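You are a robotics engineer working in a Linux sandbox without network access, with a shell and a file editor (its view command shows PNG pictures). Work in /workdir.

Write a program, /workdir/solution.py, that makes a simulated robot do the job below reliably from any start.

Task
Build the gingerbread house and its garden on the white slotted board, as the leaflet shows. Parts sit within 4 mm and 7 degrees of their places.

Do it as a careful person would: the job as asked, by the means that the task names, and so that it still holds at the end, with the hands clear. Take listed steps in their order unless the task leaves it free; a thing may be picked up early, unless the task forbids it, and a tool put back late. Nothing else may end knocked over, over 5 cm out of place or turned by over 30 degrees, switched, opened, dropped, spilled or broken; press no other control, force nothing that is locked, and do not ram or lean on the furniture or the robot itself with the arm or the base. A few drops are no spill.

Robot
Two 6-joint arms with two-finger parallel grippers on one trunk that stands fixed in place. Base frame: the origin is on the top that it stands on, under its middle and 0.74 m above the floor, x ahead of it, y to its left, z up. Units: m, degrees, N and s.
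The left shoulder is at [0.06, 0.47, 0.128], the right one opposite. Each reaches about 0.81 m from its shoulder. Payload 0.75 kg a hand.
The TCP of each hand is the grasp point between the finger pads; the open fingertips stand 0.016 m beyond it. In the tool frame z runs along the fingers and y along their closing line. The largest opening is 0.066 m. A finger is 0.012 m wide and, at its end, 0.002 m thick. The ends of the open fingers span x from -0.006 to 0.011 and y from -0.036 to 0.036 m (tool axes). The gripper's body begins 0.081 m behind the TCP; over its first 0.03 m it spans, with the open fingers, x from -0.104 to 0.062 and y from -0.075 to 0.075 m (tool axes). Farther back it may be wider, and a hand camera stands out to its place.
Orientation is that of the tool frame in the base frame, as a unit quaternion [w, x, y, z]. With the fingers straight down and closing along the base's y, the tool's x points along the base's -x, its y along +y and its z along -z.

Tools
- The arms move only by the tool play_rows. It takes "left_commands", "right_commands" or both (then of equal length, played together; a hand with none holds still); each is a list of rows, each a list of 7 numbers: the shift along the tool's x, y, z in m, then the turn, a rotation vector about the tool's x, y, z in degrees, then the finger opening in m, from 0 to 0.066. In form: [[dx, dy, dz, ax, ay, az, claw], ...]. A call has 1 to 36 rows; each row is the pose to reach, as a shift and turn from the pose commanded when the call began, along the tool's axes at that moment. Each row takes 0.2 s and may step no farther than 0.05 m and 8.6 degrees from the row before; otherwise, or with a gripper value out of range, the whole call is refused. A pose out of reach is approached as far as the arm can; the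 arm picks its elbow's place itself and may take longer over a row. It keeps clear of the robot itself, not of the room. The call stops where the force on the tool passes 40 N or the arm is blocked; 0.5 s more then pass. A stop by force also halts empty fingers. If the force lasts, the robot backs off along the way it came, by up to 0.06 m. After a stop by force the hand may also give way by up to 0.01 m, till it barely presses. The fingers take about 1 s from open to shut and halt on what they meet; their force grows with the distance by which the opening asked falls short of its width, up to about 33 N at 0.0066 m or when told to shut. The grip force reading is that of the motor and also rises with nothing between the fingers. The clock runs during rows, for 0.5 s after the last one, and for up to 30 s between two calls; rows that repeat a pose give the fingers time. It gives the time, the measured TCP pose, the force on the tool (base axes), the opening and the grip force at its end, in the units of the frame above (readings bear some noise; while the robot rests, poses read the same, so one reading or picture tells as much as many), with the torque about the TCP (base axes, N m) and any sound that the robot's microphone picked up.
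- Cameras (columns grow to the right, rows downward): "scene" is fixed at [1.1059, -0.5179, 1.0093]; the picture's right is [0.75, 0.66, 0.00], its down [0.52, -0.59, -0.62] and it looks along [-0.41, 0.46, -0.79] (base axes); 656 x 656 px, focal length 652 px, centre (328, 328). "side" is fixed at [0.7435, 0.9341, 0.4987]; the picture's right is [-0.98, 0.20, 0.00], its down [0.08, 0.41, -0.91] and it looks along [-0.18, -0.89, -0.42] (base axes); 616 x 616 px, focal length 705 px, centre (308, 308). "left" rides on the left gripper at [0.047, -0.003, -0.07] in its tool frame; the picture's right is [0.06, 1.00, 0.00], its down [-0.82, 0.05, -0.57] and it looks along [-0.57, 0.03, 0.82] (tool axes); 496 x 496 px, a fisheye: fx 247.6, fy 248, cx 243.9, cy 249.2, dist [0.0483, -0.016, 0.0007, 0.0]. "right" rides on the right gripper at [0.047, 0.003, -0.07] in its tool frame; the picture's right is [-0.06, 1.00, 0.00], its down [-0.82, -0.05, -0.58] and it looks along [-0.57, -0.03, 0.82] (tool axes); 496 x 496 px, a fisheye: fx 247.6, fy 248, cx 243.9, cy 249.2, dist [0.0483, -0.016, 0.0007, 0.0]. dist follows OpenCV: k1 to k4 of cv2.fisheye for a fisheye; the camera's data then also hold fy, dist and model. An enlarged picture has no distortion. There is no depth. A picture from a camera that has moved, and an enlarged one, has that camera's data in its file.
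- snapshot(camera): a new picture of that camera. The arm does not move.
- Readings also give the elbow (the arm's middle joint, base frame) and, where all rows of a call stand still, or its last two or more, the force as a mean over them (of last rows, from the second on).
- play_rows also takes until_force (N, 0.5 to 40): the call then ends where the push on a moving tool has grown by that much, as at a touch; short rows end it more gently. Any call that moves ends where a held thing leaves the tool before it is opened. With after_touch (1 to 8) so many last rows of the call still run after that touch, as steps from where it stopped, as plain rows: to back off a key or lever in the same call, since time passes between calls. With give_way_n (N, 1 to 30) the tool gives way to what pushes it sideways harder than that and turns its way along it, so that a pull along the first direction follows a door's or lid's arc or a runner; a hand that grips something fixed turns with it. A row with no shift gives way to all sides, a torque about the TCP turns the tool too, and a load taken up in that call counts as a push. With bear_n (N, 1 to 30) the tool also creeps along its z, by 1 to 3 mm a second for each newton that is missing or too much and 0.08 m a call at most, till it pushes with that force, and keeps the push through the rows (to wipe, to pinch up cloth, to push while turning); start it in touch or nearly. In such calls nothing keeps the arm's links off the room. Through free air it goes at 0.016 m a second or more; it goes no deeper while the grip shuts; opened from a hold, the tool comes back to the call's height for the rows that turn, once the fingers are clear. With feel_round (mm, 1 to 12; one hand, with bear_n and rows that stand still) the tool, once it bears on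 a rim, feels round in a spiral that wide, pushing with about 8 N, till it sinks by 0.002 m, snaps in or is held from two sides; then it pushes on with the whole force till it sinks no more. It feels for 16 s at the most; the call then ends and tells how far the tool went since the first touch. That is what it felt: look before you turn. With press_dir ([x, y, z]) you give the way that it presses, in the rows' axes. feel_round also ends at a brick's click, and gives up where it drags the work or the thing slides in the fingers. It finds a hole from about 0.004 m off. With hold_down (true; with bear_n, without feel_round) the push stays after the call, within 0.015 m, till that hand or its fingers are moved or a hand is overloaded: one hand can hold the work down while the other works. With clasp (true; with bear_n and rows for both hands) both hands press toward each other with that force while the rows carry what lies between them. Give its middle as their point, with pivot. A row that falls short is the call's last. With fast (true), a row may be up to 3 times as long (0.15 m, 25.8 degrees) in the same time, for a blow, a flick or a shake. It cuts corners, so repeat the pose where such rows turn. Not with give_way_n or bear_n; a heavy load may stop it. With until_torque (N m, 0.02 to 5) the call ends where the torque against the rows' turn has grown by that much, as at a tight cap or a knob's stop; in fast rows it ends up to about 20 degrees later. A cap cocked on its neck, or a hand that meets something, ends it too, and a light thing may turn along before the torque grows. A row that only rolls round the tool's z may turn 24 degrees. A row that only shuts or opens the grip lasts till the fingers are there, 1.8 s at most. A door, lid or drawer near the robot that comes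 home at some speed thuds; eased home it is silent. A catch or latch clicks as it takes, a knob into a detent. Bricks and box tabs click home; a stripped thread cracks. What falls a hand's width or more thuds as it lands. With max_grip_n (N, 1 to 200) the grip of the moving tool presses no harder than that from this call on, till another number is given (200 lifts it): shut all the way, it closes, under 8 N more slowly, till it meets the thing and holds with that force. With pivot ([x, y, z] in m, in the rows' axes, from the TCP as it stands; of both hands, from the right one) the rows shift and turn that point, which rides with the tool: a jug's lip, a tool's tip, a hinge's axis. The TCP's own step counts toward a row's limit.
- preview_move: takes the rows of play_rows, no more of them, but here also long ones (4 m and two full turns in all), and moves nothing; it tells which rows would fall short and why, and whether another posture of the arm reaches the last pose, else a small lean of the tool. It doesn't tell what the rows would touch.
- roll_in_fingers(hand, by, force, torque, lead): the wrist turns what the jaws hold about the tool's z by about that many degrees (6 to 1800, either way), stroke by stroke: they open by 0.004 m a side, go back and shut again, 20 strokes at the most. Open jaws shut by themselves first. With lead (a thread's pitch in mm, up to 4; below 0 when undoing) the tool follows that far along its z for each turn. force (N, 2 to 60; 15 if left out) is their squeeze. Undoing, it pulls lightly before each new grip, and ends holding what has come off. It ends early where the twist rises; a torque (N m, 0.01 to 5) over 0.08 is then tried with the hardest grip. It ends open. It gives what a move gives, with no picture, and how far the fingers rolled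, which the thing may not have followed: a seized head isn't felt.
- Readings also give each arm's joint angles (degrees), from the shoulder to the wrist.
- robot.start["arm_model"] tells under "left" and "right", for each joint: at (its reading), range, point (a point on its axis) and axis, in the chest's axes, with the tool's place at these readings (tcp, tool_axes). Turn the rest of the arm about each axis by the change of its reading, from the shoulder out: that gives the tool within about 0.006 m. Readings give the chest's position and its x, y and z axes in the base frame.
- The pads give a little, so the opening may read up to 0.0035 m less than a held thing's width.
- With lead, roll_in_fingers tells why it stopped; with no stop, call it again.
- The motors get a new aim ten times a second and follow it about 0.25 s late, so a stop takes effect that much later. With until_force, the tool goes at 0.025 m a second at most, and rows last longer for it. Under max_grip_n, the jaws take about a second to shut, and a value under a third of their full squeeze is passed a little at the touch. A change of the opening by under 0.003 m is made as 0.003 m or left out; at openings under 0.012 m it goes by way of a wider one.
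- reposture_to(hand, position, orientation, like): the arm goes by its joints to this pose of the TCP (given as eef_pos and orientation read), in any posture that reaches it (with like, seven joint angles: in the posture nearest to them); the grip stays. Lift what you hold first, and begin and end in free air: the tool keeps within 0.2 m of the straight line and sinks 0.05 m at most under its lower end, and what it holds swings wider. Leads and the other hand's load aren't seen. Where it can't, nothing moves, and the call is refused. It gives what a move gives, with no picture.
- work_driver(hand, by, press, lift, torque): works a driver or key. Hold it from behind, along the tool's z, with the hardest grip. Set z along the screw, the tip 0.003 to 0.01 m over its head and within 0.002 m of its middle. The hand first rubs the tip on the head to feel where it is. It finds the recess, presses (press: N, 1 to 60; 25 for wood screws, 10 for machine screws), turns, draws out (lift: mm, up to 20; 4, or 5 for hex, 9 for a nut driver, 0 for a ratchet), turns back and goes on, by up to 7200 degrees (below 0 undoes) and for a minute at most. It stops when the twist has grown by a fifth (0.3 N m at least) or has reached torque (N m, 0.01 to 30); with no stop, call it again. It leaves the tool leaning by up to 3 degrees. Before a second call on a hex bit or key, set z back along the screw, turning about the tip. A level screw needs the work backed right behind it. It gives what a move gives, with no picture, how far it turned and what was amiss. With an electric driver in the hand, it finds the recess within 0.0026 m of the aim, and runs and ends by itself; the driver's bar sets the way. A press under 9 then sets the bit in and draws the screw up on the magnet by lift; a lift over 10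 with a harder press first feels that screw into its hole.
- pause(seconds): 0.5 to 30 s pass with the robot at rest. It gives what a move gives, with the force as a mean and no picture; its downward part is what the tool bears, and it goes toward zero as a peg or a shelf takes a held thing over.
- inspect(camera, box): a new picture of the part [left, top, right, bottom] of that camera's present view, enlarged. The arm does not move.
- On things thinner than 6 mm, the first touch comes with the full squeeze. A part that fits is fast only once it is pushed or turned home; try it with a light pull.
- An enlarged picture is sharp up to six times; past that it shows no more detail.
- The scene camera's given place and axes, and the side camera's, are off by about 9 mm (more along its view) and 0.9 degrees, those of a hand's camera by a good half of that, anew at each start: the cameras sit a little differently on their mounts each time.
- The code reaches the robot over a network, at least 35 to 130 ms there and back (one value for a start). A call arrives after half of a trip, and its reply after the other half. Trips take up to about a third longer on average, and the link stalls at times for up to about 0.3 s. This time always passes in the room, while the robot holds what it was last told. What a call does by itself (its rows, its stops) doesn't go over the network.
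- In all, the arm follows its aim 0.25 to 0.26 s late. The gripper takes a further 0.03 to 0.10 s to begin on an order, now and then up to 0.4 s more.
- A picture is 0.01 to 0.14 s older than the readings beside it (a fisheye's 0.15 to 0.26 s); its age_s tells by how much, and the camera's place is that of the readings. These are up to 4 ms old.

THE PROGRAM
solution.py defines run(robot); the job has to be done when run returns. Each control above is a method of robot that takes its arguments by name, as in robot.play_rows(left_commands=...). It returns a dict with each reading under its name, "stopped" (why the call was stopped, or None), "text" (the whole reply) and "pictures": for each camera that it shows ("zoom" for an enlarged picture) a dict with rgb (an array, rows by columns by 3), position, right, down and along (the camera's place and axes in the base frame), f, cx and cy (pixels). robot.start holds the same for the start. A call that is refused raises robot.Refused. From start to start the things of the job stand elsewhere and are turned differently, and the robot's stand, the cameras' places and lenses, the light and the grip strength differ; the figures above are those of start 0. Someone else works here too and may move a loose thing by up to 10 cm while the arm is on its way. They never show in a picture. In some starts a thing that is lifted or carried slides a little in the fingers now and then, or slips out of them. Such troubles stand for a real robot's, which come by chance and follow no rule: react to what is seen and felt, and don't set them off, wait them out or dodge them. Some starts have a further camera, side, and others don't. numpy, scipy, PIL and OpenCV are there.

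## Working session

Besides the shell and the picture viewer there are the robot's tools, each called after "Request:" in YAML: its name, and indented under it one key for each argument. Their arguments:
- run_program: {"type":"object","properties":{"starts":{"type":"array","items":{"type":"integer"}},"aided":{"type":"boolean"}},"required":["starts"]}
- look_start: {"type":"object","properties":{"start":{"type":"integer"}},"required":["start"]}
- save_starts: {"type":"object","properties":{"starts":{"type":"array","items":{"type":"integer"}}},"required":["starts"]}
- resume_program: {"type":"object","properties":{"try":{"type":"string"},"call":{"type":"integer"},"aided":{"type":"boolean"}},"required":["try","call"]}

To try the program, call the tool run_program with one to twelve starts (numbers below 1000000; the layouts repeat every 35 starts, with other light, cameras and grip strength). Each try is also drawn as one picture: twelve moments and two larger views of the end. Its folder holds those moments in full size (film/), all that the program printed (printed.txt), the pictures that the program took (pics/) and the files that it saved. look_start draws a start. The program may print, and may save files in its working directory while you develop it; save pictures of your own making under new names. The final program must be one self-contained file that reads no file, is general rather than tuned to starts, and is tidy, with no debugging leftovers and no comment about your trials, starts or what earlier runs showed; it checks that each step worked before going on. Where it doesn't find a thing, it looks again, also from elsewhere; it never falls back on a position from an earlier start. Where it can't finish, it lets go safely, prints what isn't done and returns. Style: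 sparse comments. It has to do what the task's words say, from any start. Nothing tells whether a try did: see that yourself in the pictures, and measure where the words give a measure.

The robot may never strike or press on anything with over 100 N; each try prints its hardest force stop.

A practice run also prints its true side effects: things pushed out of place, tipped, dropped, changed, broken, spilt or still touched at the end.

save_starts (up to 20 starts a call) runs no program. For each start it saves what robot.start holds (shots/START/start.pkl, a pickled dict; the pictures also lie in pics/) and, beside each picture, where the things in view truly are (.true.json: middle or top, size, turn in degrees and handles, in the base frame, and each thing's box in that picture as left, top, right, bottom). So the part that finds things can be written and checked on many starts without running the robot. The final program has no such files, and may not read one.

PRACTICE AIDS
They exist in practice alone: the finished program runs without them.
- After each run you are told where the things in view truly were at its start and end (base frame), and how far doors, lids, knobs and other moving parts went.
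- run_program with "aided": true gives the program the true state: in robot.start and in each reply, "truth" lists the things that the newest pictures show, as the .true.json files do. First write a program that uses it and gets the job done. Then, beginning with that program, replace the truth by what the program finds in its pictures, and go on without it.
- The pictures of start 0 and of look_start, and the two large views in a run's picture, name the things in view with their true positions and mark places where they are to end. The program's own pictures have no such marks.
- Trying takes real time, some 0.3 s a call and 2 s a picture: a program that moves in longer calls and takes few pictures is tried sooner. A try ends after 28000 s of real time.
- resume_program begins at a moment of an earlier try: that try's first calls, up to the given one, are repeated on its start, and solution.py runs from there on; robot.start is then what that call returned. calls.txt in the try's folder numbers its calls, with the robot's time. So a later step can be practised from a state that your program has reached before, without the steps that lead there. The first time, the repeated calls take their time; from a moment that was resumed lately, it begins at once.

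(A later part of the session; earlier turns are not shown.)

```bash
cd /workdir && cat src/c_find.py && sed -n 150,265p src/d_arm.py && cat sim.py simall.sh x9.py x3.py
```

```text
# ---------------------------------------------------------------- finding things anywhere

BASES = ('board', 'house rack', 'garden rack')
REGION = np.array([(130, -700), (790, 720)])


def rests(kind):
    """The attitudes in which a thing may be found."""
    if kind in TAB:
        return [np.eye(4), turn(0, rad(90))]
    if kind in LOLLIPOPS:
        return [turn(1, rad(a)) for a in (0, 25, 45, 60, 72, 81, 90, 100, 115, 135)]
    if kind == 'chimney':
        return [np.eye(4), turn(0, rad(90)), turn(1, rad(90)), turn(0, np.pi)]
    return [np.eye(4), turn(0, rad(140)), turn(1, rad(160))] if kind == 'roof' else [np.eye(4)]


def gaps(shape, poses, others):
    """Clearance between a shape at each of these poses and the other bodies or the table."""
    p = apply(poses, shape.cloud[::1 + len(shape.cloud) // 60])
    least = apply(poses, shape.corners)[..., 2].min(1)
    centres = apply(poses, shape.centre[None])[:, 0]
    for other in others:
        near = other.distance(centres) < shape.radius + 5
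        if near.any():
            least[near] = np.minimum(least[near], other.distance(p[near]).min(1))
    return least


class Evidence:
    """For each colour, where a picture shows it although no known thing accounts for it."""

    def __init__(self, view, known):
        self.view, self.maps = view, {}
        size = tuple(view.size[::-1])
        self.taken, self.covered = np.zeros((len(COLOURS),) + size, np.uint8), view.shaded.copy()
        for body in known:
            for points, colour in body.shape.pieces:
                flat = body.kind in BASES + ('leaflet',)
                u = view.project(apply(body.T, body.shape.cloud if flat and len(body.shape.pieces) == 1 else points))
                hull = cv2.convexHull(np.clip(u, -9000, 9000).round().astype(np.int32))
                for image in (list(self.taken) if body.kind == 'leaflet' else [self.taken[colour]]) + [self.covered] * (not flat):
                    cv2.fillConvexPoly(image, hull, 1)
                    cv2.polylines(image, [hull], True, 1, 3)
        self.taken[[RED, PINK]] = self.taken[RED] | self.taken[PINK]

    def map(self, colour):
        if colour not in self.maps:
            like, covered = np.float32(self.view.colour(colour)) / 255, np.float32(self.covered)
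            self.maps[colour] = like * (1 - self.taken[colour]) * (1 - .5 * covered) - .6 * (1 - like) * (1 - covered)
        return self.maps[colour]

    def peaks(self, colour, radius, count):
        """Pixels at the middle of the strongest blobs of about this size (mm) over the table."""
        view = self.view
        u = np.stack(np.meshgrid(*[np.arange(0, n, 2.) for n in view.size]), -1)
        p = view.on_plane(u, 20)
        size = radius * view.f[0] / 2 / norm(p - view.camera.T[:3, 3], axis=-1)
        valid = view.inside(u, 1) & np.all((p[..., :2] > REGION[0]) & (p[..., :2] < REGION[1]), -1)
        level = np.clip(np.round(np.log2(size * .6) * 2), 0, 9)
        small, value = np.maximum(self.map(colour), 0)[::2, ::2] * valid, np.zeros(valid.shape)
        for k in np.unique(level[valid]):
            value[valid & (level == k)] = cv2.GaussianBlur(small, (0, 0), 2 ** (k / 2))[valid & (level == k)]
        found = []
        while len(found) < count and value.max() > .1:
            i = np.unravel_index(value.argmax(), value.shape)
            found.append(u[i])
            value[norm(u - u[i], axis=-1) < 2.4 * size[i]] = 0
        return found

    def score(self, poses, skin):
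        """The area of the right colour, less that of a wrong one, and the area in view."""
        p = apply(poses, skin[:, :3])
        normal = skin[:, 3:6] @ np.swapaxes(poses[:, :3, :3], 1, 2)
        u = self.view.project(p)
        area = np.maximum(np.sum(normal * unit(self.view.camera.T[:3, 3] - p), -1), 0) * skin[:, 7] * self.view.inside(u, 1)
        total = 0
        for colour in np.unique(skin[:, 6]).astype(int):
            i = skin[:, 6] == colour
            total = total + np.sum(area[:, i] * lookup(self.map(colour), u[:, i]), 1)
        return np.array([total, area.sum(1)])


def colour_match(body, views, known):
    score, area = sum(Evidence(view, known).score(body.T[None], body.shape.skin(700)) for view in views)
    return score[0] / (area[0] + 1)


def propose(kind, views, known, count=3):
    """Poses in which a thing of this kind would explain the pictures, best first, each with its quality."""
    shape, rng = SHAPES[kind], np.random.default_rng(0)
    large = kind in BASES + ('leaflet',)
    evidence = [Evidence(view, known) for view in views]
    middle = shape.ball[0] if shape.ball else shape.centre
    key, radius = shape.ball[:0:-1] if shape.ball else (shape.pieces[0][1], shape.radius * .5)
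    skins = [shape.skin(n) for n in (120, 700)]
    for k, T in RACK_SEATS.get(kind, ()):
        if k in TAB:
            skins = [np.vstack([s, np.c_[apply(T, t[:, :3]), t[:, 3:6] @ T[:3, :3].T, t[:, 6:]]])
                     for s, t in zip(skins, (SHAPES[k].skin(14), SHAPES[k].skin(50)))]
    solid = [b for b in known if b.kind in SHAPES]

    def merit(poses, skin, lawful=True):
        score, area = sum(e.score(poses, skin) for e in evidence)
        if lawful and not large:
            score = score - area * np.minimum(.04 * np.maximum(np.abs(gaps(shape, poses, solid)) - 1.5, 0), .6)
        return score, score / (area + 1)

    attitudes = np.array([turn(2, a) @ R for R in rests(kind) for a in rad(np.arange(0, 360, 12))])
    offsets = apply(attitudes, middle[None])[:, 0]
    heights = offsets[:, 2] - apply(attitudes, shape.corners)[..., 2].min(1)
    levels, stray = ([0, 5, 14, 20, 28], 0) if shape.ball else ([0] * 60, .45) if large else ([0, 14, 20] * 5, .4)
    seeds, spots = [], []
    for e in evidence:
        for u in e.peaks(key, radius, 3):
            spot = e.view.on_plane(u, 20)
            if any(norm(spot - s) < .6 * radius for s in spots):
                continue
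            spots.append(spot)
            poses = np.tile(attitudes, (len(levels), 1, 1))
            z = np.add.outer(levels, heights).reshape(-1, 1)
            poses[:, :3, 3] = e.view.on_plane(u[None], z) - np.tile(offsets, (len(levels), 1))
            poses[:, :2, 3] += rng.standard_normal((len(poses), 2)) * radius * stray
            rough = np.concatenate([merit(some, skins[0], False)[0] for some in np.array_split(poses, len(poses) // 200 + 1)])
            poses = poses[np.argsort(-rough)[:120]]
            score = merit(poses, skins[1])[0]
            for _ in range(4 if large else 2):
                seeds.append((score.max(), poses[score.argmax()]))
                score[np.sum(poses[:, :3, :3] * seeds[-1][1][:3, :3], (1, 2)) > 2.6] = -np.inf
    found = []
    for _, T in sorted(seeds, key=lambda s: -s[0])[:2 * count + 2]:
        width = np.array([radius * .2, radius * .2, 3 * (not large), .1 * (not large), .1 * (not large), .15])
        for k in range(7):
            v = rng.standard_normal((50, 6)) * width * .68 ** k
            v[0] = 0
            c = apply(T, middle)
            moves = np.tile(np.eye(4), (len(v), 1, 1))
            moves[:, :3, :3] = Rotation.from_rotvec(v[:, 3:]).as_matrix()
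            moves[:, :3, 3] = c + v[:, :3] - moves[:, :3, :3] @ c
            score, quality = merit(moves @ T, skins[1])
            T = moves[score.argmax()] @ T
        found.append((score.max(), quality[score.argmax()], T))
    return [(T, quality) for _, quality, T in sorted(found, key=lambda f: -f[0])[:count]]
    def resync(self):
        x, y, z, w = Rotation.from_matrix(self.command[:3, :3]).as_quat()
        with contextlib.suppress(self.robot.Refused):
            self.read(self.robot.reposture_to(hand=self.name, position=(self.command[:3, 3] / 1000).tolist(),
                                              orientation=[float(v) for v in (w, x, y, z)],
                                              like=list(self.reply[self.name + '_joint angles'])))
            self.in_step = True

    def send(self, commands, openings, **options):
        rows, last = [], self.command
        for T, opening in zip(commands, openings):
            far, turned = apart(last, T)
            n = int(max(far / 48, turned / rad(8.4))) + 1
            rows += [(blend(last, T, (i + 1) / n), opening) for i in range(n)]
            last = T
        for first in range(0, len(rows), 36):
            part, I = rows[first:first + 36], inv(self.command)
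            numbers = [np.r_[to_twist(I @ T) / [1000, 1000, 1000, DEG, DEG, DEG], np.clip(opening / 1000, 0, .066)].tolist()
                       for T, opening in part]
            self.read(self.robot.play_rows(**{self.name + '_commands': numbers}, **options))
            self.command, self.opening = part[-1]
            if self.reply['stopped']:
                log('STOPPED', self.reply['text'])  #D
                self.resume()
                raise Interrupted(self.reply['stopped'])

    def follow(self, path, opening=None, touching=False, force=np.zeros(3)):
        """Plays postures, one a row, leading each joint by its sag, its friction and the force it is to exert."""
        last, slid, commands = self.aim if touching else self.q, np.zeros(6), []
        for q in path:
            moving = np.abs(q - last) > rad(.04)
            way = np.where(moving, np.sign(q - last), self.way)
            slid = slid * (way == self.way) + moving * np.abs(q - last)
            last, self.way = np.where(moving, q, last), way
            terms = self.terms(q, way)
            commands.append(q - np.sum(self.lag * terms, 1) + torques(q, force)[1] / STIFFNESS)
        self.aim, start = path[-1], self.q
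        openings = np.broadcast_to(self.opening if opening is None else opening, len(path))
        self.send(self.base @ chain(np.array(commands))[3], openings)
        if not touching and self.in_step:
            log('LAG', self.name, *np.degrees(np.r_[start, path[-1], commands[-1], self.q, slid]).round(3).astype(str), *self.way, self.held is not None, level=3)  #D
            self.lag_cov[:, 3, 3] += rad(.015) ** 2 + rad(.05) ** 2 * np.minimum(np.abs(self.q - start) / rad(10), 1)
            lever = np.einsum('jab,jb->ja', self.lag_cov, terms)
            noise = rad([.1, .15, .3, .15, .25, .2]) * np.where(slid > rad(.4), 1, 4)
            gain = lever / (np.sum(lever * terms, 1) + noise ** 2)[:, None]
            self.lag += gain * np.clip(self.q - path[-1], -rad(.8), rad(.8))[:, None]
            self.lag_cov -= gain[:, :, None] * lever[:, None]
        log('  follow', len(path), 'dq', np.degrees(self.q - path[-1]), 'way', self.way.astype(int), 'dp', self.tool.T[:3, 3] - self.poses(path[-1])[2][:3, 3], 'F', self.reply[self.name + '_wrist_force'], level=2)  #D

    def timed(self, postures, pace):
        """Rows along these postures, easing in and out; pace is the longest step in mm."""
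        postures = np.array(postures)
        fine = np.vstack([np.linspace(a, b, 12, endpoint=False) for a, b in zip(postures, postures[1:])] + [postures[-1:]])
        T = self.poses(fine)[2]
        steps = inv(T[:-1]) @ T[1:]
        turned = np.arccos(np.clip((np.trace(steps, axis1=1, axis2=2) - 2) / 2, -1, 1))
        along = np.r_[0, np.cumsum(np.maximum(norm(steps[:, :3, 3], axis=1), turned * 270))] / pace
        n = int(along[-1] + 2)
        speed = np.minimum(np.minimum(np.arange(1, n + 1), np.arange(n, 0, -1) - .4) / 2, 1)
        marks = np.r_[np.cumsum(speed) / speed.sum(), 1] * along[-1]
        return np.array([np.interp(marks, along, joint) for joint in fine.T]).T

    def straight(self, start, poses):
        """Postures along straight lines from a posture through these poses."""
        path = [self.poses(start)[2]]
        for T in poses:
            last, n = path[-1], int(apart(path[-1], T)[0] / 12) + 1
            path += [blend(last, T, (i + 1) / n) for i in range(n)]
        q = self.joints(np.array(path))
        q[:, 5] = np.unwrap(np.r_[self.q[5], q[:, 5]])[1:]
        if np.any((q < LOWEST - rad(5)) | (q > HIGHEST + rad(4.5))):
            raise Interrupted('out of reach')
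        return q

    def move(self, *poses, pace=10., touching=False, **options):
        self.follow(self.timed(self.straight(self.aim if touching else self.q, poses), pace), touching=touching, **options)

    def carry(self, *poses, **options):
        """Moves the held thing through these poses."""
        self.move(*[T @ inv(self.held.rel) for T in poses], **options)

    def relax(self):
        """Takes the strain out of the joints where they stand."""
        self.way = np.zeros(6)
        self.aim = self.q
        self.follow([self.q], touching=True)

    def grip(self, opening, **options):
        self.send([self.command], [opening], **options)

    def view(self, shade=()):
        return View(self.robot.snapshot(camera=self.name)['pictures'][self.name], self.camera, shade)

    def calibrate(self):
        """Finds the camera's true place on the hand from the fingertips, which stand out by moving between two pictures."""
        shots = []
        for opening in (14, 66):
            self.grip(opening)
            shots.append((self.view(), [Body('finger', f.T, self.tool, shape) for f, shape in zip(self.fingers, TIPS)]))
        for (view, _), (other, _) in (shots, shots[::-1]):
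            view.maps = {(DARK, 0): np.uint8(255 * np.clip((other.tone - view.tone).mean(2) / 8 - .5, 0, 1))}
        given = self.camera.rel
        for offset in sorted(itertools.product((0, -8, 8), repeat=3), key=norm):
            self.camera.rel, cov, shares = shift(*offset) @ given, spread(4, 4, 4, .4, .4, .4), []
            for view, tips in (shots[1], *shots):
                free = {self.camera: cov, **{tip: spread(0, .4, 0, 0, 0, 0) for tip in tips}}
                fit = Fit([view], tips, free, tips).search().refine()
                cov, found = fit.covariance(self.camera) + spread(1.5, 1.5, 1.5, .1, .1, .1), self.camera.rel
                shares.append(fit.share(*tips))
                fit.undo()
                self.camera.rel = found
            log('calibrate', self.name, np.array(shares), self.camera.rel[:3, 3])  #D
            if min(shares[1:]) > .85:
                return True
        self.camera.rel = given
        return False
# kinematic dry run: sim.py START | checkpoint.pkl
from dev import *
class Fake:
    class Refused(Exception): pass
    def __init__(s,n): s.start=start(n)
def perfect(job):
    rows=[0]
    class F:
        sound=True; views=[0,0]
        def share(s,*a,**k): return 1.
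        def seen(s,*a,**k): return 99
    job.observe=lambda *a:F(); job.glance=job.overview=job.zoom=lambda *a:None; job.robot.n=0; job.lost=[]
    def lose(p):
        if p.parent is None:
            T=p.T; d=T[:3,2]*[1,1,0]
            if p.kind in LOLLIPOPS: p.T=shift(*apply(T,(0,0,STICK))[:2],BALL)@turn(2,np.arctan2(d[1],d[0]))@turn(1,rad(80.3))@shift(z=-STICK)
            else: p.T=shift(*T[:2,3])@turn(2,yaw_of(T))
    job.lose=lose; job.hunt=lambda *a:None; job.tell_sides=job.audit=lambda *a:None; job.scrutinise=lambda a,p,S:job.sits(p,S); job.inspect=lambda a,*k:job.withdraw(a); job.persist=lambda f,*a:f(*a)
    for arm in job.arms.values():
        def follow(path,opening=None,touching=False,force=None,arm=arm):
            if not touching:
                c=room(arm,np.array(path),job.others(arm.held),arm.width if opening is None else np.ravel(opening)[0],5,arm.held)[3:]
                if len(c) and c.min()<0: print('      TOUCH %.1f'%c.min(),c.argmin(),len(c),traceback.extract_stack()[-3].name)
            rows[0]+=len(path); arm.locate(np.array(path[-1])); arm.aim=arm.q
            if opening is not None: arm.opening=np.ravel(opening)[-1]; arm.width=arm.width if arm.held else arm.opening
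        def grip(o,arm=arm,**k): arm.width=o if o else sys._getframe(1).f_locals.get('width',0); arm.opening=o
        arm.follow=follow; arm.grip=grip; arm.in_step=True
    return rows
import dev
_log=dev.log
def _flog(*a,level=1):
    if level==1 and str(a[0])[:2]!='  ' and a[0]!='RESULT' or a[0]=='  detour': _log(*a)
dev.log=_flog
for a in sys.argv[1:]:
    print('=====',a)
    if a.isdigit():
        job=Job(Fake(int(a))); B=job.things=true_world(int(a)); B.append(Body('leaflet',at(min(300,B[0].T[0,3]-160),0)))
        h,g=[job.named(k)[0] for k in RACK_SEATS]
        B+=[Body('roof',h.T@at(90,-70,14,70),h),Body('roof',h.T@at(110,80,14,10),h),Body('chimney',h.T@at(20,-40,14,30),h),Body('blue lollipop',g.T@at(-26,0,5),g),
            Body('red lollipop',g.T@at(0,170,2.7,100)@turn(1,rad(81))),Body('green lollipop',g.T@at(-130,0,2.7,10)@turn(1,rad(-81)))]
        job.home={b:b.T for b in job.named(*BASES)}
    else: job=restore(Counter(Fake(0)),a)
    rows=perfect(job); job.sits=lambda p,S: astray(p,job.named('board')[0].T@S)[0]<9
    if os.environ.get('FAST'):
        def step(arm,steps):
            i=job.open_steps(steps)[0]; k,S=STEPS[i]; b=job.named('board')[0]
            if i in (0,9): print('   AT', round(float(miss(b.T,job.benches[arm]))), tw(b.T)[[0,1,5]]-tw(job.benches[arm])[[0,1,5]])
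            p=([p for p in job.named(k) if p not in job.built.values()]+[Body(k,S)])[0]; p.parent,p.rel=b,S; job.built[i]=p
        job.step=step
    if os.environ.get('NOISE'):
        rng=np.random.default_rng(int(os.environ['NOISE'])+int(a) if a.isdigit() else 0); push=job.push
        def noisy(base,arm,frame,tool,stroke,standoff):
            n=(base.T@frame)[:2,0]; k=norm(stroke)/180; push(base,arm,frame,tool,stroke,standoff)
            lat=stroke-n*(stroke@n)
            base.T=shift(*(-.2*lat-.05*stroke+k*rng.normal(0,7)*np.array([-n[1],n[0]])))@base.T@turn(2,rad(rng.normal(0,5)*k))
        job.push=noisy
    try: job.work()
    except Exception: print(traceback.format_exc()[-700:])
    print('rows',rows,[round(float(apart(b.T,job.home[b])[0])) for b in job.home],[round(float(miss(b.T,job.home[b]))) for b in job.home])
#!/bin/bash
# simall.sh cp... : dry runs, two at a time
printf '%s\n' "$@" | xargs -P2 -I{} sh -c 'python3 sim.py {} > v/sim_$(echo {} | tr "/" "_").txt 2>&1'
for a in "$@"; do grep -h -E "${G:-=====|rows|Error|Interrupted:|Awkward:|Failed:|TOUCH|ASIDE|FETCH.*(lolli|chim)|bench}" v/sim_$(echo $a | tr "/" "_").txt | sed -E 's/ +/ /g; s/ lollipop//; s/\. / /g; s/\[ /[/g' | cut -c1-110; done
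_LOG.update(limit=6, row=4, budget=6000)


def run(robot):
    try:
        robot = Counter(robot)
        job = restore(robot, '/workdir/runs/032_start243/cp_step5.pkl')
        arm, board, seat = job.arms['right'], job.named('board')[0], STEPS[6][1]
        part = [p for p in job.named('roof') if p not in job.built.values()][0]
        job.fetch(arm, part, board, seat[None])
        seat = job.destination(arm, board, seat[None])
        off = shift(0, 21, 0) @ seat
        job.hover(arm, lambda: board.T @ off @ shift(z=20))
        arm.carry(board.T @ off @ shift(z=6), board.T @ off @ shift(z=1), pace=4, touching=True)
        arm.relax(); part.attach(board); arm.held = None; arm.grip(40)
        arm.move(arm.tool.T @ shift(z=-18), arm.tool.T @ shift(z=-45))
        part.rel = seat
        log('LAID ASKEW')
        job.recover(Interrupted('x'))
        job.build(arm, range(7))
        job.report()
    except Exception:
        log(traceback.format_exc()); print(traceback.format_exc()[-200:])
RESUME = None
_LOG.update(limit=12, row=5, budget=6000)


def run(robot):
    try:
        robot = Counter(robot)
        job = restore(robot, RESUME) if RESUME else Job(robot)
        job.work()
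        job.report()
    except Exception:
        log(traceback.format_exc()); print(traceback.format_exc()[-200:])
```

```bash
cd /workdir && cp -r src src_bak13 && cat lg.sh && W=190 ./lg.sh 038_start270 'FETCH|above|swept|rocked|pressed|RESULT|TROUBLE|gripped|observe|find' 478 560 | head -70
```

```text
#!/bin/bash
# lg.sh RUN [regex] [from] [to]
awk -v a=${3:-0} -v b=${4:-999999} '$1+0>=a && $1+0<=b' /workdir/runs/$1/log.txt | grep -v -E '^ *[0-9]+ #' | grep -E "${2:-.}" | sed -E 's/ +/ /g; s/\[ /[/g; s/ \]/]/g; s/\. / /g; s/\.\]/]/g' | cut -c1-${W:-190}
 496 observe hs share 0.93 1481 | board 0.99/717 [-0.2 -5.2 0 0 0 0.9] rec 25
 511 observe h share 0.95 363 rec 26
 530 observe hs share 0.91 1480 | board 0.94/668 [9.7 -11.3 0 0 0 -0.3] rec 27
 538 observe h share 0.96 363 rec 28
 551 observe hs share 0.91 1507 | board 0.94/689 [-1.7 0.2 0 0 0 0.3] rec 29
 551 FETCH wall 0.00 inf [0 0 51] tilt 0.00
```

```bash
cd /workdir && W=190 ./lg.sh 038_start297 'FETCH|ASIDE|TROUBLE|gripped|find|Stopped' 200 330 | head -40; grep -n "wall\|snowman\|'man'\|^TAB\|^STEPS\|RACK_SEATS" src/a_geom.py | head -30
```

```text
 244 ASIDE green lollipop 35.99 table [290 520 7.33] tilt 110.00 [-1.82 -0.49 50.82]
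 262 gripped 18.90 24.70 [-0.3 1.4 0.4 0.1 0.1 -0]
225:TAB = {'wall': 30, 'gable': 45, 'door': 14, 'ridge': 59, 'notched tree': 15, 'pointed tree': 15,
226:       'snowman': 13, 'man': 13, 'fence': 25}
232:STEPS = [
233:    ('wall', at(-59, 35, FLOOR, 90)), ('wall', at(19, 35, FLOOR, 90)),
239:    ('snowman', at(106, -22, FLOOR)), ('man', at(52, -32, FLOOR)),
246:RACK_SEATS = {
248:        ('wall', -40, -88), ('wall', -100, 88), ('gable', -40, 55), ('gable', -100, -55),
251:        ('notched tree', -80, -55), ('pointed tree', -80, 55), ('fence', 28, -82), ('man', 28, 0),
252:        ('snowman', 28, 80), ('fence', 82, -82), ('fence', 82, 0), ('fence', 82, 82),
257:    'house rack': slotted((270, 280, RACK_TOP), TEAL, RACK_SEATS['house rack']),
258:    'garden rack': slotted((220, 240, RACK_TOP), TEAL, RACK_SEATS['garden rack'],
262:    'wall': plate(GINGER, [[(30, 0), (30, 20)], [(40, 14.3), (40, 72)]]),
278:    'snowman': plate(CREAM, [[(13, 0), (13, 20)], arc(17, 29), arc(11, 53)]),
279:    'man': plate(GINGER, [[(13, 0), (13, 17), (8, 31)], [(8, 25), (8, 50)], [(8, 37.5), (19, 40), (21, 44), (19.5, 48), (8, 48.5)], arc(9.2, 57)]),
```

```bash
cd /workdir && ls runs/038_start270 runs/038_start297 | head -70; grep -n "snowman" runs/038_start270/log.txt | grep -v ' #' | cut -c1-170 | tail -40
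```

```text
runs/038_start270:
calls.txt
cp_bench_left.pkl
cp_bench_right.pkl
cp_step0.pkl
cp_step1.pkl
cp_step10.pkl
cp_step2.pkl
cp_step3.pkl
cp_step4.pkl
cp_step5.pkl
cp_step6.pkl
cp_step7.pkl
cp_step8.pkl
cp_step9.pkl
cp_survey.pkl
cp_trouble523.pkl
cp_trouble590.pkl
cp_trouble643.pkl
cp_trouble654.pkl
cp_trouble703.pkl
cp_trouble751.pkl
film
film.png
log.txt
pics
printed.txt
rec001.pkl
rec002.pkl
rec003.pkl
rec004.pkl
rec005.pkl
rec006.pkl
rec007.pkl
rec008.pkl
rec009.pkl
rec010.pkl
rec011.pkl
rec012.pkl
rec013.pkl
rec014.pkl
rec015.pkl
rec016.pkl
rec017.pkl
rec018.pkl
rec019.pkl
rec020.pkl
rec021.pkl
rec022.pkl
rec023.pkl
rec024.pkl
rec025.pkl
rec026.pkl
rec027.pkl
rec028.pkl
rec029.pkl
rec030.pkl
rec031.pkl
rec032.pkl
rec033.pkl
rec034.pkl
rec035.pkl
rec036.pkl
rec037.pkl
rec038.pkl
rec039.pkl
rec040.pkl
rec041.pkl
rec042.pkl
rec043.pkl
1280:2341  find snowman 0.61 [731.7  59.8  11.8  78.3 -40.4  15.4] 87.74
1281:2341    seek [724.27  26.4   12.48] ['snowman'] rec 134
1290:2349  find snowman 0.65 [719.5  63.7  14.5  77.  -32.6  22.7] 82.93
1291:2349    seek [724.27  26.4   12.48] ['snowman'] rec 135
1306:2363  find snowman 0.66 [734.8  56.6   8.7  76.4 -38.6  12.8] 85.34
1307:2363    seek [724.27  26.4   12.48] ['snowman'] rec 138
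1320:2378  find snowman 0.73 [733.6  55.5   8.9  76.7 -35.7  12.2] 84.38
1321:2378    seek [724.27  26.4   12.48] ['snowman'] rec 140
1341:2402  find snowman 0.62 [334.5 601.3  27.6  61.3 100.2  89.9] 99.50
1342:2402    seek [474.99 485.72  13.75] ['snowman'] rec 143
1362:2421  find snowman 0.60 [ 654.3 -637.    11.3  -35.9  120.5  117.9] 93.40
1363:2422    seek [ 475.25 -488.54    9.75] ['snowman'] rec 146
1383:2442  find snowman 0.77 [728.   58.3   6.6  76.6 -28.5  18.4] 81.29
1388:2448  FETCH snowman inf inf [-12.   0.  33.] tilt 50.00
1389:2448  TROUBLE step Interrupted('the snowman cannot be brought to its place')  call 703 at ['step', 'fetch']
1393:2457    observe ssss share 0.91 5642 ground 0.90 wider 1 1 3 | snowman 0.12/21 [ 0.2 -0.4 -0.8 -1.6 -0.4  0.5] rec 152
1394:2457    audit snowman 0.09 20.00 0.12 -0.21
1411:2470  find snowman 0.63 [723.9  54.6   8.8  74.8 -29.4  17.8] 80.00
1412:2470    seek [722.93  27.05  14.93] ['snowman'] rec 155
1416:2477    glimpse snowman 0.84 [ 310.84 -596.12    9.38]
1433:2488  find snowman 0.59 [ 224.1 -547.3   10.9   79.8   39.5    9. ] 88.95
1434:2488    seek [ 310.84 -596.12    9.38] ['snowman'] rec 158
1438:2495    glimpse snowman 0.84 [ 299.76 -586.79   11.48]
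1439:2495    glimpse snowman 0.84 [ 311.14 -581.77    8.26]
1456:2507  find snowman 0.63 [718.1  58.6  13.5  82.  -28.7  25.2] 85.97
1457:2507    seek [722.93  27.05  14.93] ['snowman'] rec 161
1466:2512  find snowman 0.63 [723.1  55.5   8.6  74.7 -28.9  18.8] 79.67
1467:2512    seek [722.93  27.05  14.93] ['snowman'] rec 162
1480:2522  find snowman 0.68 [723.2  54.6   9.3  76.1 -28.6  18.6] 80.84
1481:2522    seek [722.93  27.05  14.93] ['snowman'] rec 164
1494:2534  find snowman 0.74 [722.7  55.6   9.9  76.9 -28.2  18. ] 81.51
1495:2534    seek [722.93  27.05  14.93] ['snowman'] rec 166
1515:2550  find snowman 0.58 [345.2 415.8   4.7  36.4 -90.2 -83. ] 86.19
1516:2550    seek [474.78 486.18  13.75] ['snowman'] rec 169
1536:2569  find snowman 0.59 [ 667.7 -579.5   11.    86.4  -14.5   31.6] 86.14
1537:2569    seek [ 475.19 -488.15    9.75] ['snowman'] rec 172
1557:2593  find snowman 0.79 [725.2  57.8   8.5  76.1 -26.5  19.3] 80.11
1562:2604  FETCH snowman inf inf [-12.   0.  33.] tilt 50.00
1563:2604  TROUBLE step Interrupted('the snowman cannot be brought to its place')  call 751 at ['step', 'fetch']
1573:<run_path>.Interrupted: the snowman cannot be brought to its place
```

```bash
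cd /workdir && grep -v ' #' runs/038_start297/log.txt | grep -E 'FETCH|ASIDE|TROUBLE|gripped|find wall|Stopped' | sed -E 's/ +/ /g' | cut -c1-170 | tail -30; sed -n 222,300p src/a_geom.py
```

```text
 166 ASIDE red lollipop 36.46 table [290. 330. 7.33] tilt 70.00 [-1.82 -0.49 52.18]
 197 gripped 20.00 25.70 [ 1.6 0.7 1.3 -0.5 0.1 0.2]
 244 ASIDE green lollipop 35.99 table [290. 520. 7.33] tilt 110.00 [-1.82 -0.49 50.82]
 262 gripped 18.90 24.70 [-0.3 1.4 0.4 0.1 0.1 -0. ]
 367 FETCH roof 1.65 inf [ 0. 0. 15.] tilt 10.00
 390 gripped 19.40 24.80 [ 1. 0.5 0.5 -0.2 0.1 0.2]
 418 FETCH chimney 1.65 inf [ 0. 0. 24.] tilt 10.00
 432 gripped 22.10 25.10 [-1.1 0.5 0.3 -0. 0.3 -0. ]
 583 ASIDE blue lollipop 31.15 table [290. 410. 7.33] tilt 60.00 [-1.73 0. 52.5 ]
 600 gripped 19.40 24.80 [ 1.3 -0.9 -0.3 0.1 0.2 0.2]
 746 FETCH wall 0.00 inf [ 0. 0. 51.] tilt 0.00
 757 gripped 6.70 25.50 [-1.6 0.5 0.7 -0.1 0.1 0.1]
 769 TROUBLE step Interrupted('stopped in row 24 (right hand): the held thing left the tool; the commanded pose is now the measured one') call 215 at ['step', 'fit_in', '
 805 find wall 1.35 [ 252.7 -233.2 72.1 -5.4 -179.8 0.4] 179.61
 815 FETCH wall 0.11 inf [ 0. 0. 51.] tilt 0.00
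 829 gripped 6.70 25.10 [-1.1 0.1 1.1 -0.3 -0.1 0.4]
 873 FETCH wall inf inf [-36. 0. 66.] tilt 50.00
 873 TROUBLE step Interrupted('the wall cannot be brought to its place') call 246 at ['step', 'fetch']
 888 FETCH wall inf inf [-36. 0. 66.] tilt 50.00
 888 TROUBLE step Interrupted('the wall cannot be brought to its place') call 251 at ['step', 'fetch']
 896 FETCH wall inf inf [-36. 0. 66.] tilt 50.00
 896 TROUBLE step Interrupted('the wall cannot be brought to its place') call 255 at ['step', 'fetch']
 905 FETCH wall inf inf [-36. 0. 66.] tilt 50.00
 905 TROUBLE step Interrupted('the wall cannot be brought to its place') call 259 at ['step', 'fetch']
 915 FETCH wall inf inf [-36. 0. 66.] tilt 50.00
 915 TROUBLE step Interrupted('the wall cannot be brought to its place') call 263 at ['step', 'fetch']
 923 FETCH wall inf inf [-36. 0. 66.] tilt 50.00
 923 TROUBLE step Interrupted('the wall cannot be brought to its place') call 267 at ['step', 'fetch']

BALL, STICK = 11., 51.5
LOLLIPOPS = {'blue lollipop': BLUE, 'red lollipop': RED, 'green lollipop': GREEN}
TAB = {'wall': 30, 'gable': 45, 'door': 14, 'ridge': 59, 'notched tree': 15, 'pointed tree': 15,
       'snowman': 13, 'man': 13, 'fence': 25}
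BOARD_TOP, RACK_TOP, FLOOR = 20., 14., 6.
HOUSE = at(-20, 35, FLOOR, 90)
ROOF = turn(0, rad(40)) @ shift(0, 32, 0)

# The leaflet's steps in order: each part and its place on the board.
STEPS = [
    ('wall', at(-59, 35, FLOOR, 90)), ('wall', at(19, 35, FLOOR, 90)),
    ('gable', at(-20, 80, FLOOR)), ('gable', at(-20, -10, FLOOR)),
    ('door', at(-20, -22.7, FLOOR)),
    ('roof', HOUSE @ shift(0, -55, 66.5) @ ROOF), ('roof', HOUSE @ at(0, 55, 66.5, 180) @ ROOF),
    ('ridge', HOUSE @ shift(z=86)), ('chimney', HOUSE @ shift(z=115)),
    ('notched tree', at(95, 55, FLOOR)), ('pointed tree', at(95, 55, BOARD_TOP, 90)),
    ('snowman', at(106, -22, FLOOR)), ('man', at(52, -32, FLOOR)),
    ('blue lollipop', at(-115, 50, FLOOR)), ('red lollipop', at(-52, -52, FLOOR)),
    ('green lollipop', at(10, -52, FLOOR)),
    ('fence', at(-123, -45, FLOOR, 90)), ('fence', at(-90, -84, FLOOR)),
    ('fence', at(35, -84, FLOOR)), ('fence', at(98, -84, FLOOR))]
BUILDING, GARDEN = range(9), range(9, 20)
BOARD_SEATS = [(k, T) for k, T in STEPS if T[2, 3] == FLOOR]
RACK_SEATS = {
    'house rack': [(k, at(x, y, 5, 90)) for k, x, y in (
        ('wall', -40, -88), ('wall', -100, 88), ('gable', -40, 55), ('gable', -100, -55),
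        ('door', 18, -112), ('ridge', 18, 65))],
    'garden rack': [(k, at(x, y, 5, 90)) for k, x, y in (
        ('notched tree', -80, -55), ('pointed tree', -80, 55), ('fence', 28, -82), ('man', 28, 0),
        ('snowman', 28, 80), ('fence', 82, -82), ('fence', 82, 0), ('fence', 82, 82),
        ('green lollipop', -26, -75), ('blue lollipop', -26, 0), ('red lollipop', -26, 75))]}

SHAPES = {
    'board': slotted((270, 200, BOARD_TOP), WHITE, BOARD_SEATS),
    'house rack': slotted((270, 280, RACK_TOP), TEAL, RACK_SEATS['house rack']),
    'garden rack': slotted((220, 240, RACK_TOP), TEAL, RACK_SEATS['garden rack'],
                           [(box((-34, -18), (y - 8, y + 8), (10, 22)), TEAL) for y in (-75, 0, 75)]),
    'leaflet': Shape([([(x, y, z) for y in (-209, 209) for x, z in ((0, 0), (-150, 262), (-160, 0))], WHITE)],
                     step=3., bevel=0., grain=12.),
    'wall': plate(GINGER, [[(30, 0), (30, 20)], [(40, 14.3), (40, 72)]]),
    'gable': plate(GINGER, [[(45, 0), (45, 60)], [(45, 50.3), (57.3, 59.7), (55, 66.5), (22.2, 94)]],
                   [[(4.5, 90), (4.5, 100), (7.5, 103), (11.5, 103), (27, 90)],
                    [(57.3, 59.7), (64.5, 68.8), (60.7, 72), (51.5, 63.1)]]),
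    'door': plate(DARK, [[(14, 0)] + arc(14, 44, 0)],
                  icing=[[(8.8, 15), (11.2, 15)] + arc(11.2, 44, 0, 180) + [(-11.2, 15), (-8.8, 15)] + arc(8.8, 44, 0, 180)[::-1]]),
    'ridge': plate(GINGER, [[(59, 6.3), (59, 38)], [(38, 0), (40, 2), (40, 10)]],
                   [[(52, 0), (50, 2), (50, 10), (59, 10), (59, 0)],
                    [(12.5, 30), (12.5, 40), (14.5, 42), (59, 42), (59, 30)]]),
    'notched tree': plate(GREEN, [[(15, 0), (15, 30)], [(30.5, 22), (17.3, 48.3)]],
                          [[(4.5, 44), (25.5, 44), (14, 65.7), (4.5, 65.7)],
                           [(4.5, 60), (18.5, 65.7), (8.5, 83.5), (6.5, 83.5), (4.5, 81.5)]]),
    'pointed tree': plate(GREEN, [[(23.1, 35.3), (14.3, 52.5)], [(18.5, 52.5), (0, 82)]],
                          [[(6.5, 0), (4.5, 2), (4.5, 12), (15, 12), (15, 0)],
                           [(4.5, 8.5), (31, 8.5), (17.1, 35.3), (4.5, 35.3)],
                           [(4.5, 30.7), (25.5, 30.7), (20.7, 40), (4.5, 40)]]),
    'snowman': plate(CREAM, [[(13, 0), (13, 20)], arc(17, 29), arc(11, 53)]),
    'man': plate(GINGER, [[(13, 0), (13, 17), (8, 31)], [(8, 25), (8, 50)], [(8, 37.5), (19, 40), (21, 44), (19.5, 48), (8, 48.5)], arc(9.2, 57)]),
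    'fence': plate(GINGER, [[(25, 0), (25, 36.5)]],
                   [[(x - 6.25, 36.5), (x, 43), (x + 6.25, 36.5), (x, 30)] for x in (6.25, 18.75)]),
    'roof': Shape([(box(59, 31.5, (0, 6)), GINGER), (rod(11, 4, 23.4), PINK)]),
    'chimney': Shape([(box(11.75, 11.75, (9, 28.5)), RED), (box(11.75, (4.5, 11.75), (0, 12)), RED),
                      (box(11.75, (-11.75, -4.5), (0, 12)), RED), (box(12.6, 12.6, (28.5, 33)), WHITE)]),
    **{kind: lollipop(colour) for kind, colour in LOLLIPOPS.items()}}


def section(x0, x1, y0, y1, z):
    return box((x0, x1), (y0, y1), (z,))


# The gripper in its tool frame; the finger is the one on the +y side, shut.
KNUCKLE = section(-16.8, 17.3, 4.5, 20.6, -28)
FINGER_TIP = section(-1.2, 8.5, .1, 1.8, 15.5) + KNUCKLE
FINGER_ROOT = KNUCKLE + section(-21, 29, 6.2, 26, -44) + section(-24, 29, 7.7, 26, -58) + section(-16, 24, 8, 26, -78)
FINGERS = [Shape([(np.array(p) * [1, side, 1], DARK) for p in (FINGER_TIP, FINGER_ROOT)], bevel=0.) for side in (1, -1)]
TIPS = [Shape([(np.array(FINGER_TIP) * [1, side, 1], DARK)], step=.7, bevel=0.) for side in (1, -1)]
for tip in TIPS:
    tip.edges = tip.edges[tip.edges[:, 2] > -24]
PALM = [Shape([(box(*size), DARK)], step=8., grain=8.) for size in (
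```

```bash
cd /workdir && grep -v ' #' runs/038_start270/log.txt | awk '/FETCH snowman/{f=1} f' | grep -E 'FETCH|above|swept|rocked|pressed|RESULT|TROUBLE|gripped|observe' | sed -E 's/ +/ /g' | cut -c1-150 | head -48
```

```text
1633 FETCH snowman 0.04 inf [ 0. 0. 48.] tilt 0.00
1642 observe h share 0.93 429 | snowman 0.84/52 [ 0.3 -0. 0. 0.1 0.2 -0.1] rec 90
1647 gripped 7.30 21.30 [-0.5 -0.1 0.2 0.1 -0. -0.3]
1665 observe hs share 0.85 2258 | snowman 0.64/116 [-0.6 -0. 1.4 0.2 -0.8 0.2] rec 91
1671 above [3.5 2.44 2.76] -1 1
1681 swept [-2.56 -2.43 -5.35] [-7.5, 4.4, 4.7]
1697 rocked [-8.21 -1.99 -3.67] [-0.6, -1.3, 10.2]
1714 observe hs share 0.85 2244 ground 0.85 wider 1 5 3 | snowman 0.67/100 [ 9.9 0.9 1.7 1. -12.2 -1. ] rec 92
1729 observe hs share 0.84 2260 | snowman 0.63/115 [-0.2 -0.1 0. -0.1 0.4 0.2] rec 93
1733 above [-5.43 4.93 2.68] 1 1
1745 swept [-1.81 -0.99 -4.76] [-1.0, -1.0, 8.9]
1754 rocked [ 2.99 -2.96 -3.66] [-3.5, 2.3, 13.7]
1763 observe hs share 0.84 2257 | snowman 0.63/137 [-7.4 0.9 1.3 1.1 8.9 -0.3] rec 94
1773 observe hs share 0.86 2265 | snowman 0.73/132 [-0.4 -0.2 0.9 -0.1 0.7 0.2] rec 95
1777 above [5.53 5.23 1.66] -1 1
1793 swept [-2.74 -0.62 -6.28] [-6.1, 4.6, 4.0]
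1808 rocked [-8.66 0.2 -4.69] [-2.9, -1.0, 9.8]
1819 observe hs share 0.86 2253 ground 0.85 wider 1 5 2 | snowman 0.81/111 [ 12.5 -0.6 2.2 -1.2 -15.7 0.3] rec 96
1819 TROUBLE step Awkward('the snowman does not go in') call 523 at ['step', 'fit_in']
1830 observe s share 0.94 1059 rec 97
1835 observe ssss share 0.93 5641 rec 98
1848 observe hs share 0.88 1343 | snowman 0.55/115 [ 0.3 0.3 -0.8 0. 0.1 0. ] rec 99
1852 above [-3.82 2.66 2.04] 1 1
1857 swept [ 1.26 -0.38 -8.88] [-10.4, -5.3, 1.8]
1862 pressed [ 0.59 -1.48 -17.25] [1.8, 1.6, 13.0]
1869 observe hs share 0.90 1435 | snowman 0.80/113 [ 0.4 -0.4 0.1 -0.2 -0.1 0.3] rec 100
1869 RESULT snowman [ 0.4 -0.4 0.1 -0.2 -0.1 0.3] 0
1869 FETCH snowman 0.20 inf [ 0. 0. 48.] tilt 10.00
1873 observe h share 0.90 449 | snowman 0.76/51 [-0.3 -0.2 -0.1 -0.4 -0.4 0.2] rec 101
1876 gripped 7.30 20.60 [-1.1 -0.1 0.3 0.1 -0.2 -0.3]
1888 observe hs share 0.81 2244 | snowman 0.66/111 [0.8 0.2 0.8 0.2 0.4 0. ] rec 102
1891 above [4.32 3.62 2.06] -1 1
1897 swept [-1.03 -1.1 -5.92] [-6.0, 4.6, 4.1]
1905 rocked [-6.81 -1.81 -4.57] [-5.0, 2.7, 7.3]
1916 observe hs share 0.83 2228 | snowman 0.65/94 [ 9.5 0.9 1.4 1. -11.5 0.1] rec 103
1926 observe hs share 0.82 2301 | snowman 0.79/128 [-1.4 -0.3 1.3 -0.3 0.2 -0.5] rec 104
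1930 above [-5.11 4.09 2.8 ] 1 1
1939 swept [-4.59 -0.56 -3.26] [5.6, -4.4, 4.0]
1948 rocked [ 2.1 -2.62 -3.18] [-3.6, 1.0, 14.7]
1956 observe hs share 0.84 2253 | snowman 0.72/122 [-4.8 1.1 0.1 0.9 6.6 -0.2] rec 105
1961 above [-4.86 -4.26 2.44] 1 -1
1972 swept [-3.08 -0.1 -4.63] [5.7, -4.4, 2.8]
1981 rocked [ 2.67 -1.59 -3.82] [-1.4, 0.4, 12.2]
1990 observe hs share 0.83 2272 | snowman 0.71/117 [-6.1 -0.8 2. -0.6 8.4 0.6] rec 106
1996 above [5.41 5.51 1.43] -1 1
2013 swept [-1.1 -0.44 -6.2 ] [-8.3, 6.2, 3.8]
2027 rocked [-6.43 -0.87 -4.31] [-7.6, 3.5, 7.3]
2039 observe hs share 0.84 2227 | snowman 0.67/90 [ 8.5 0.4 1.3 0.3 -10.2 0.6] rec 107
```

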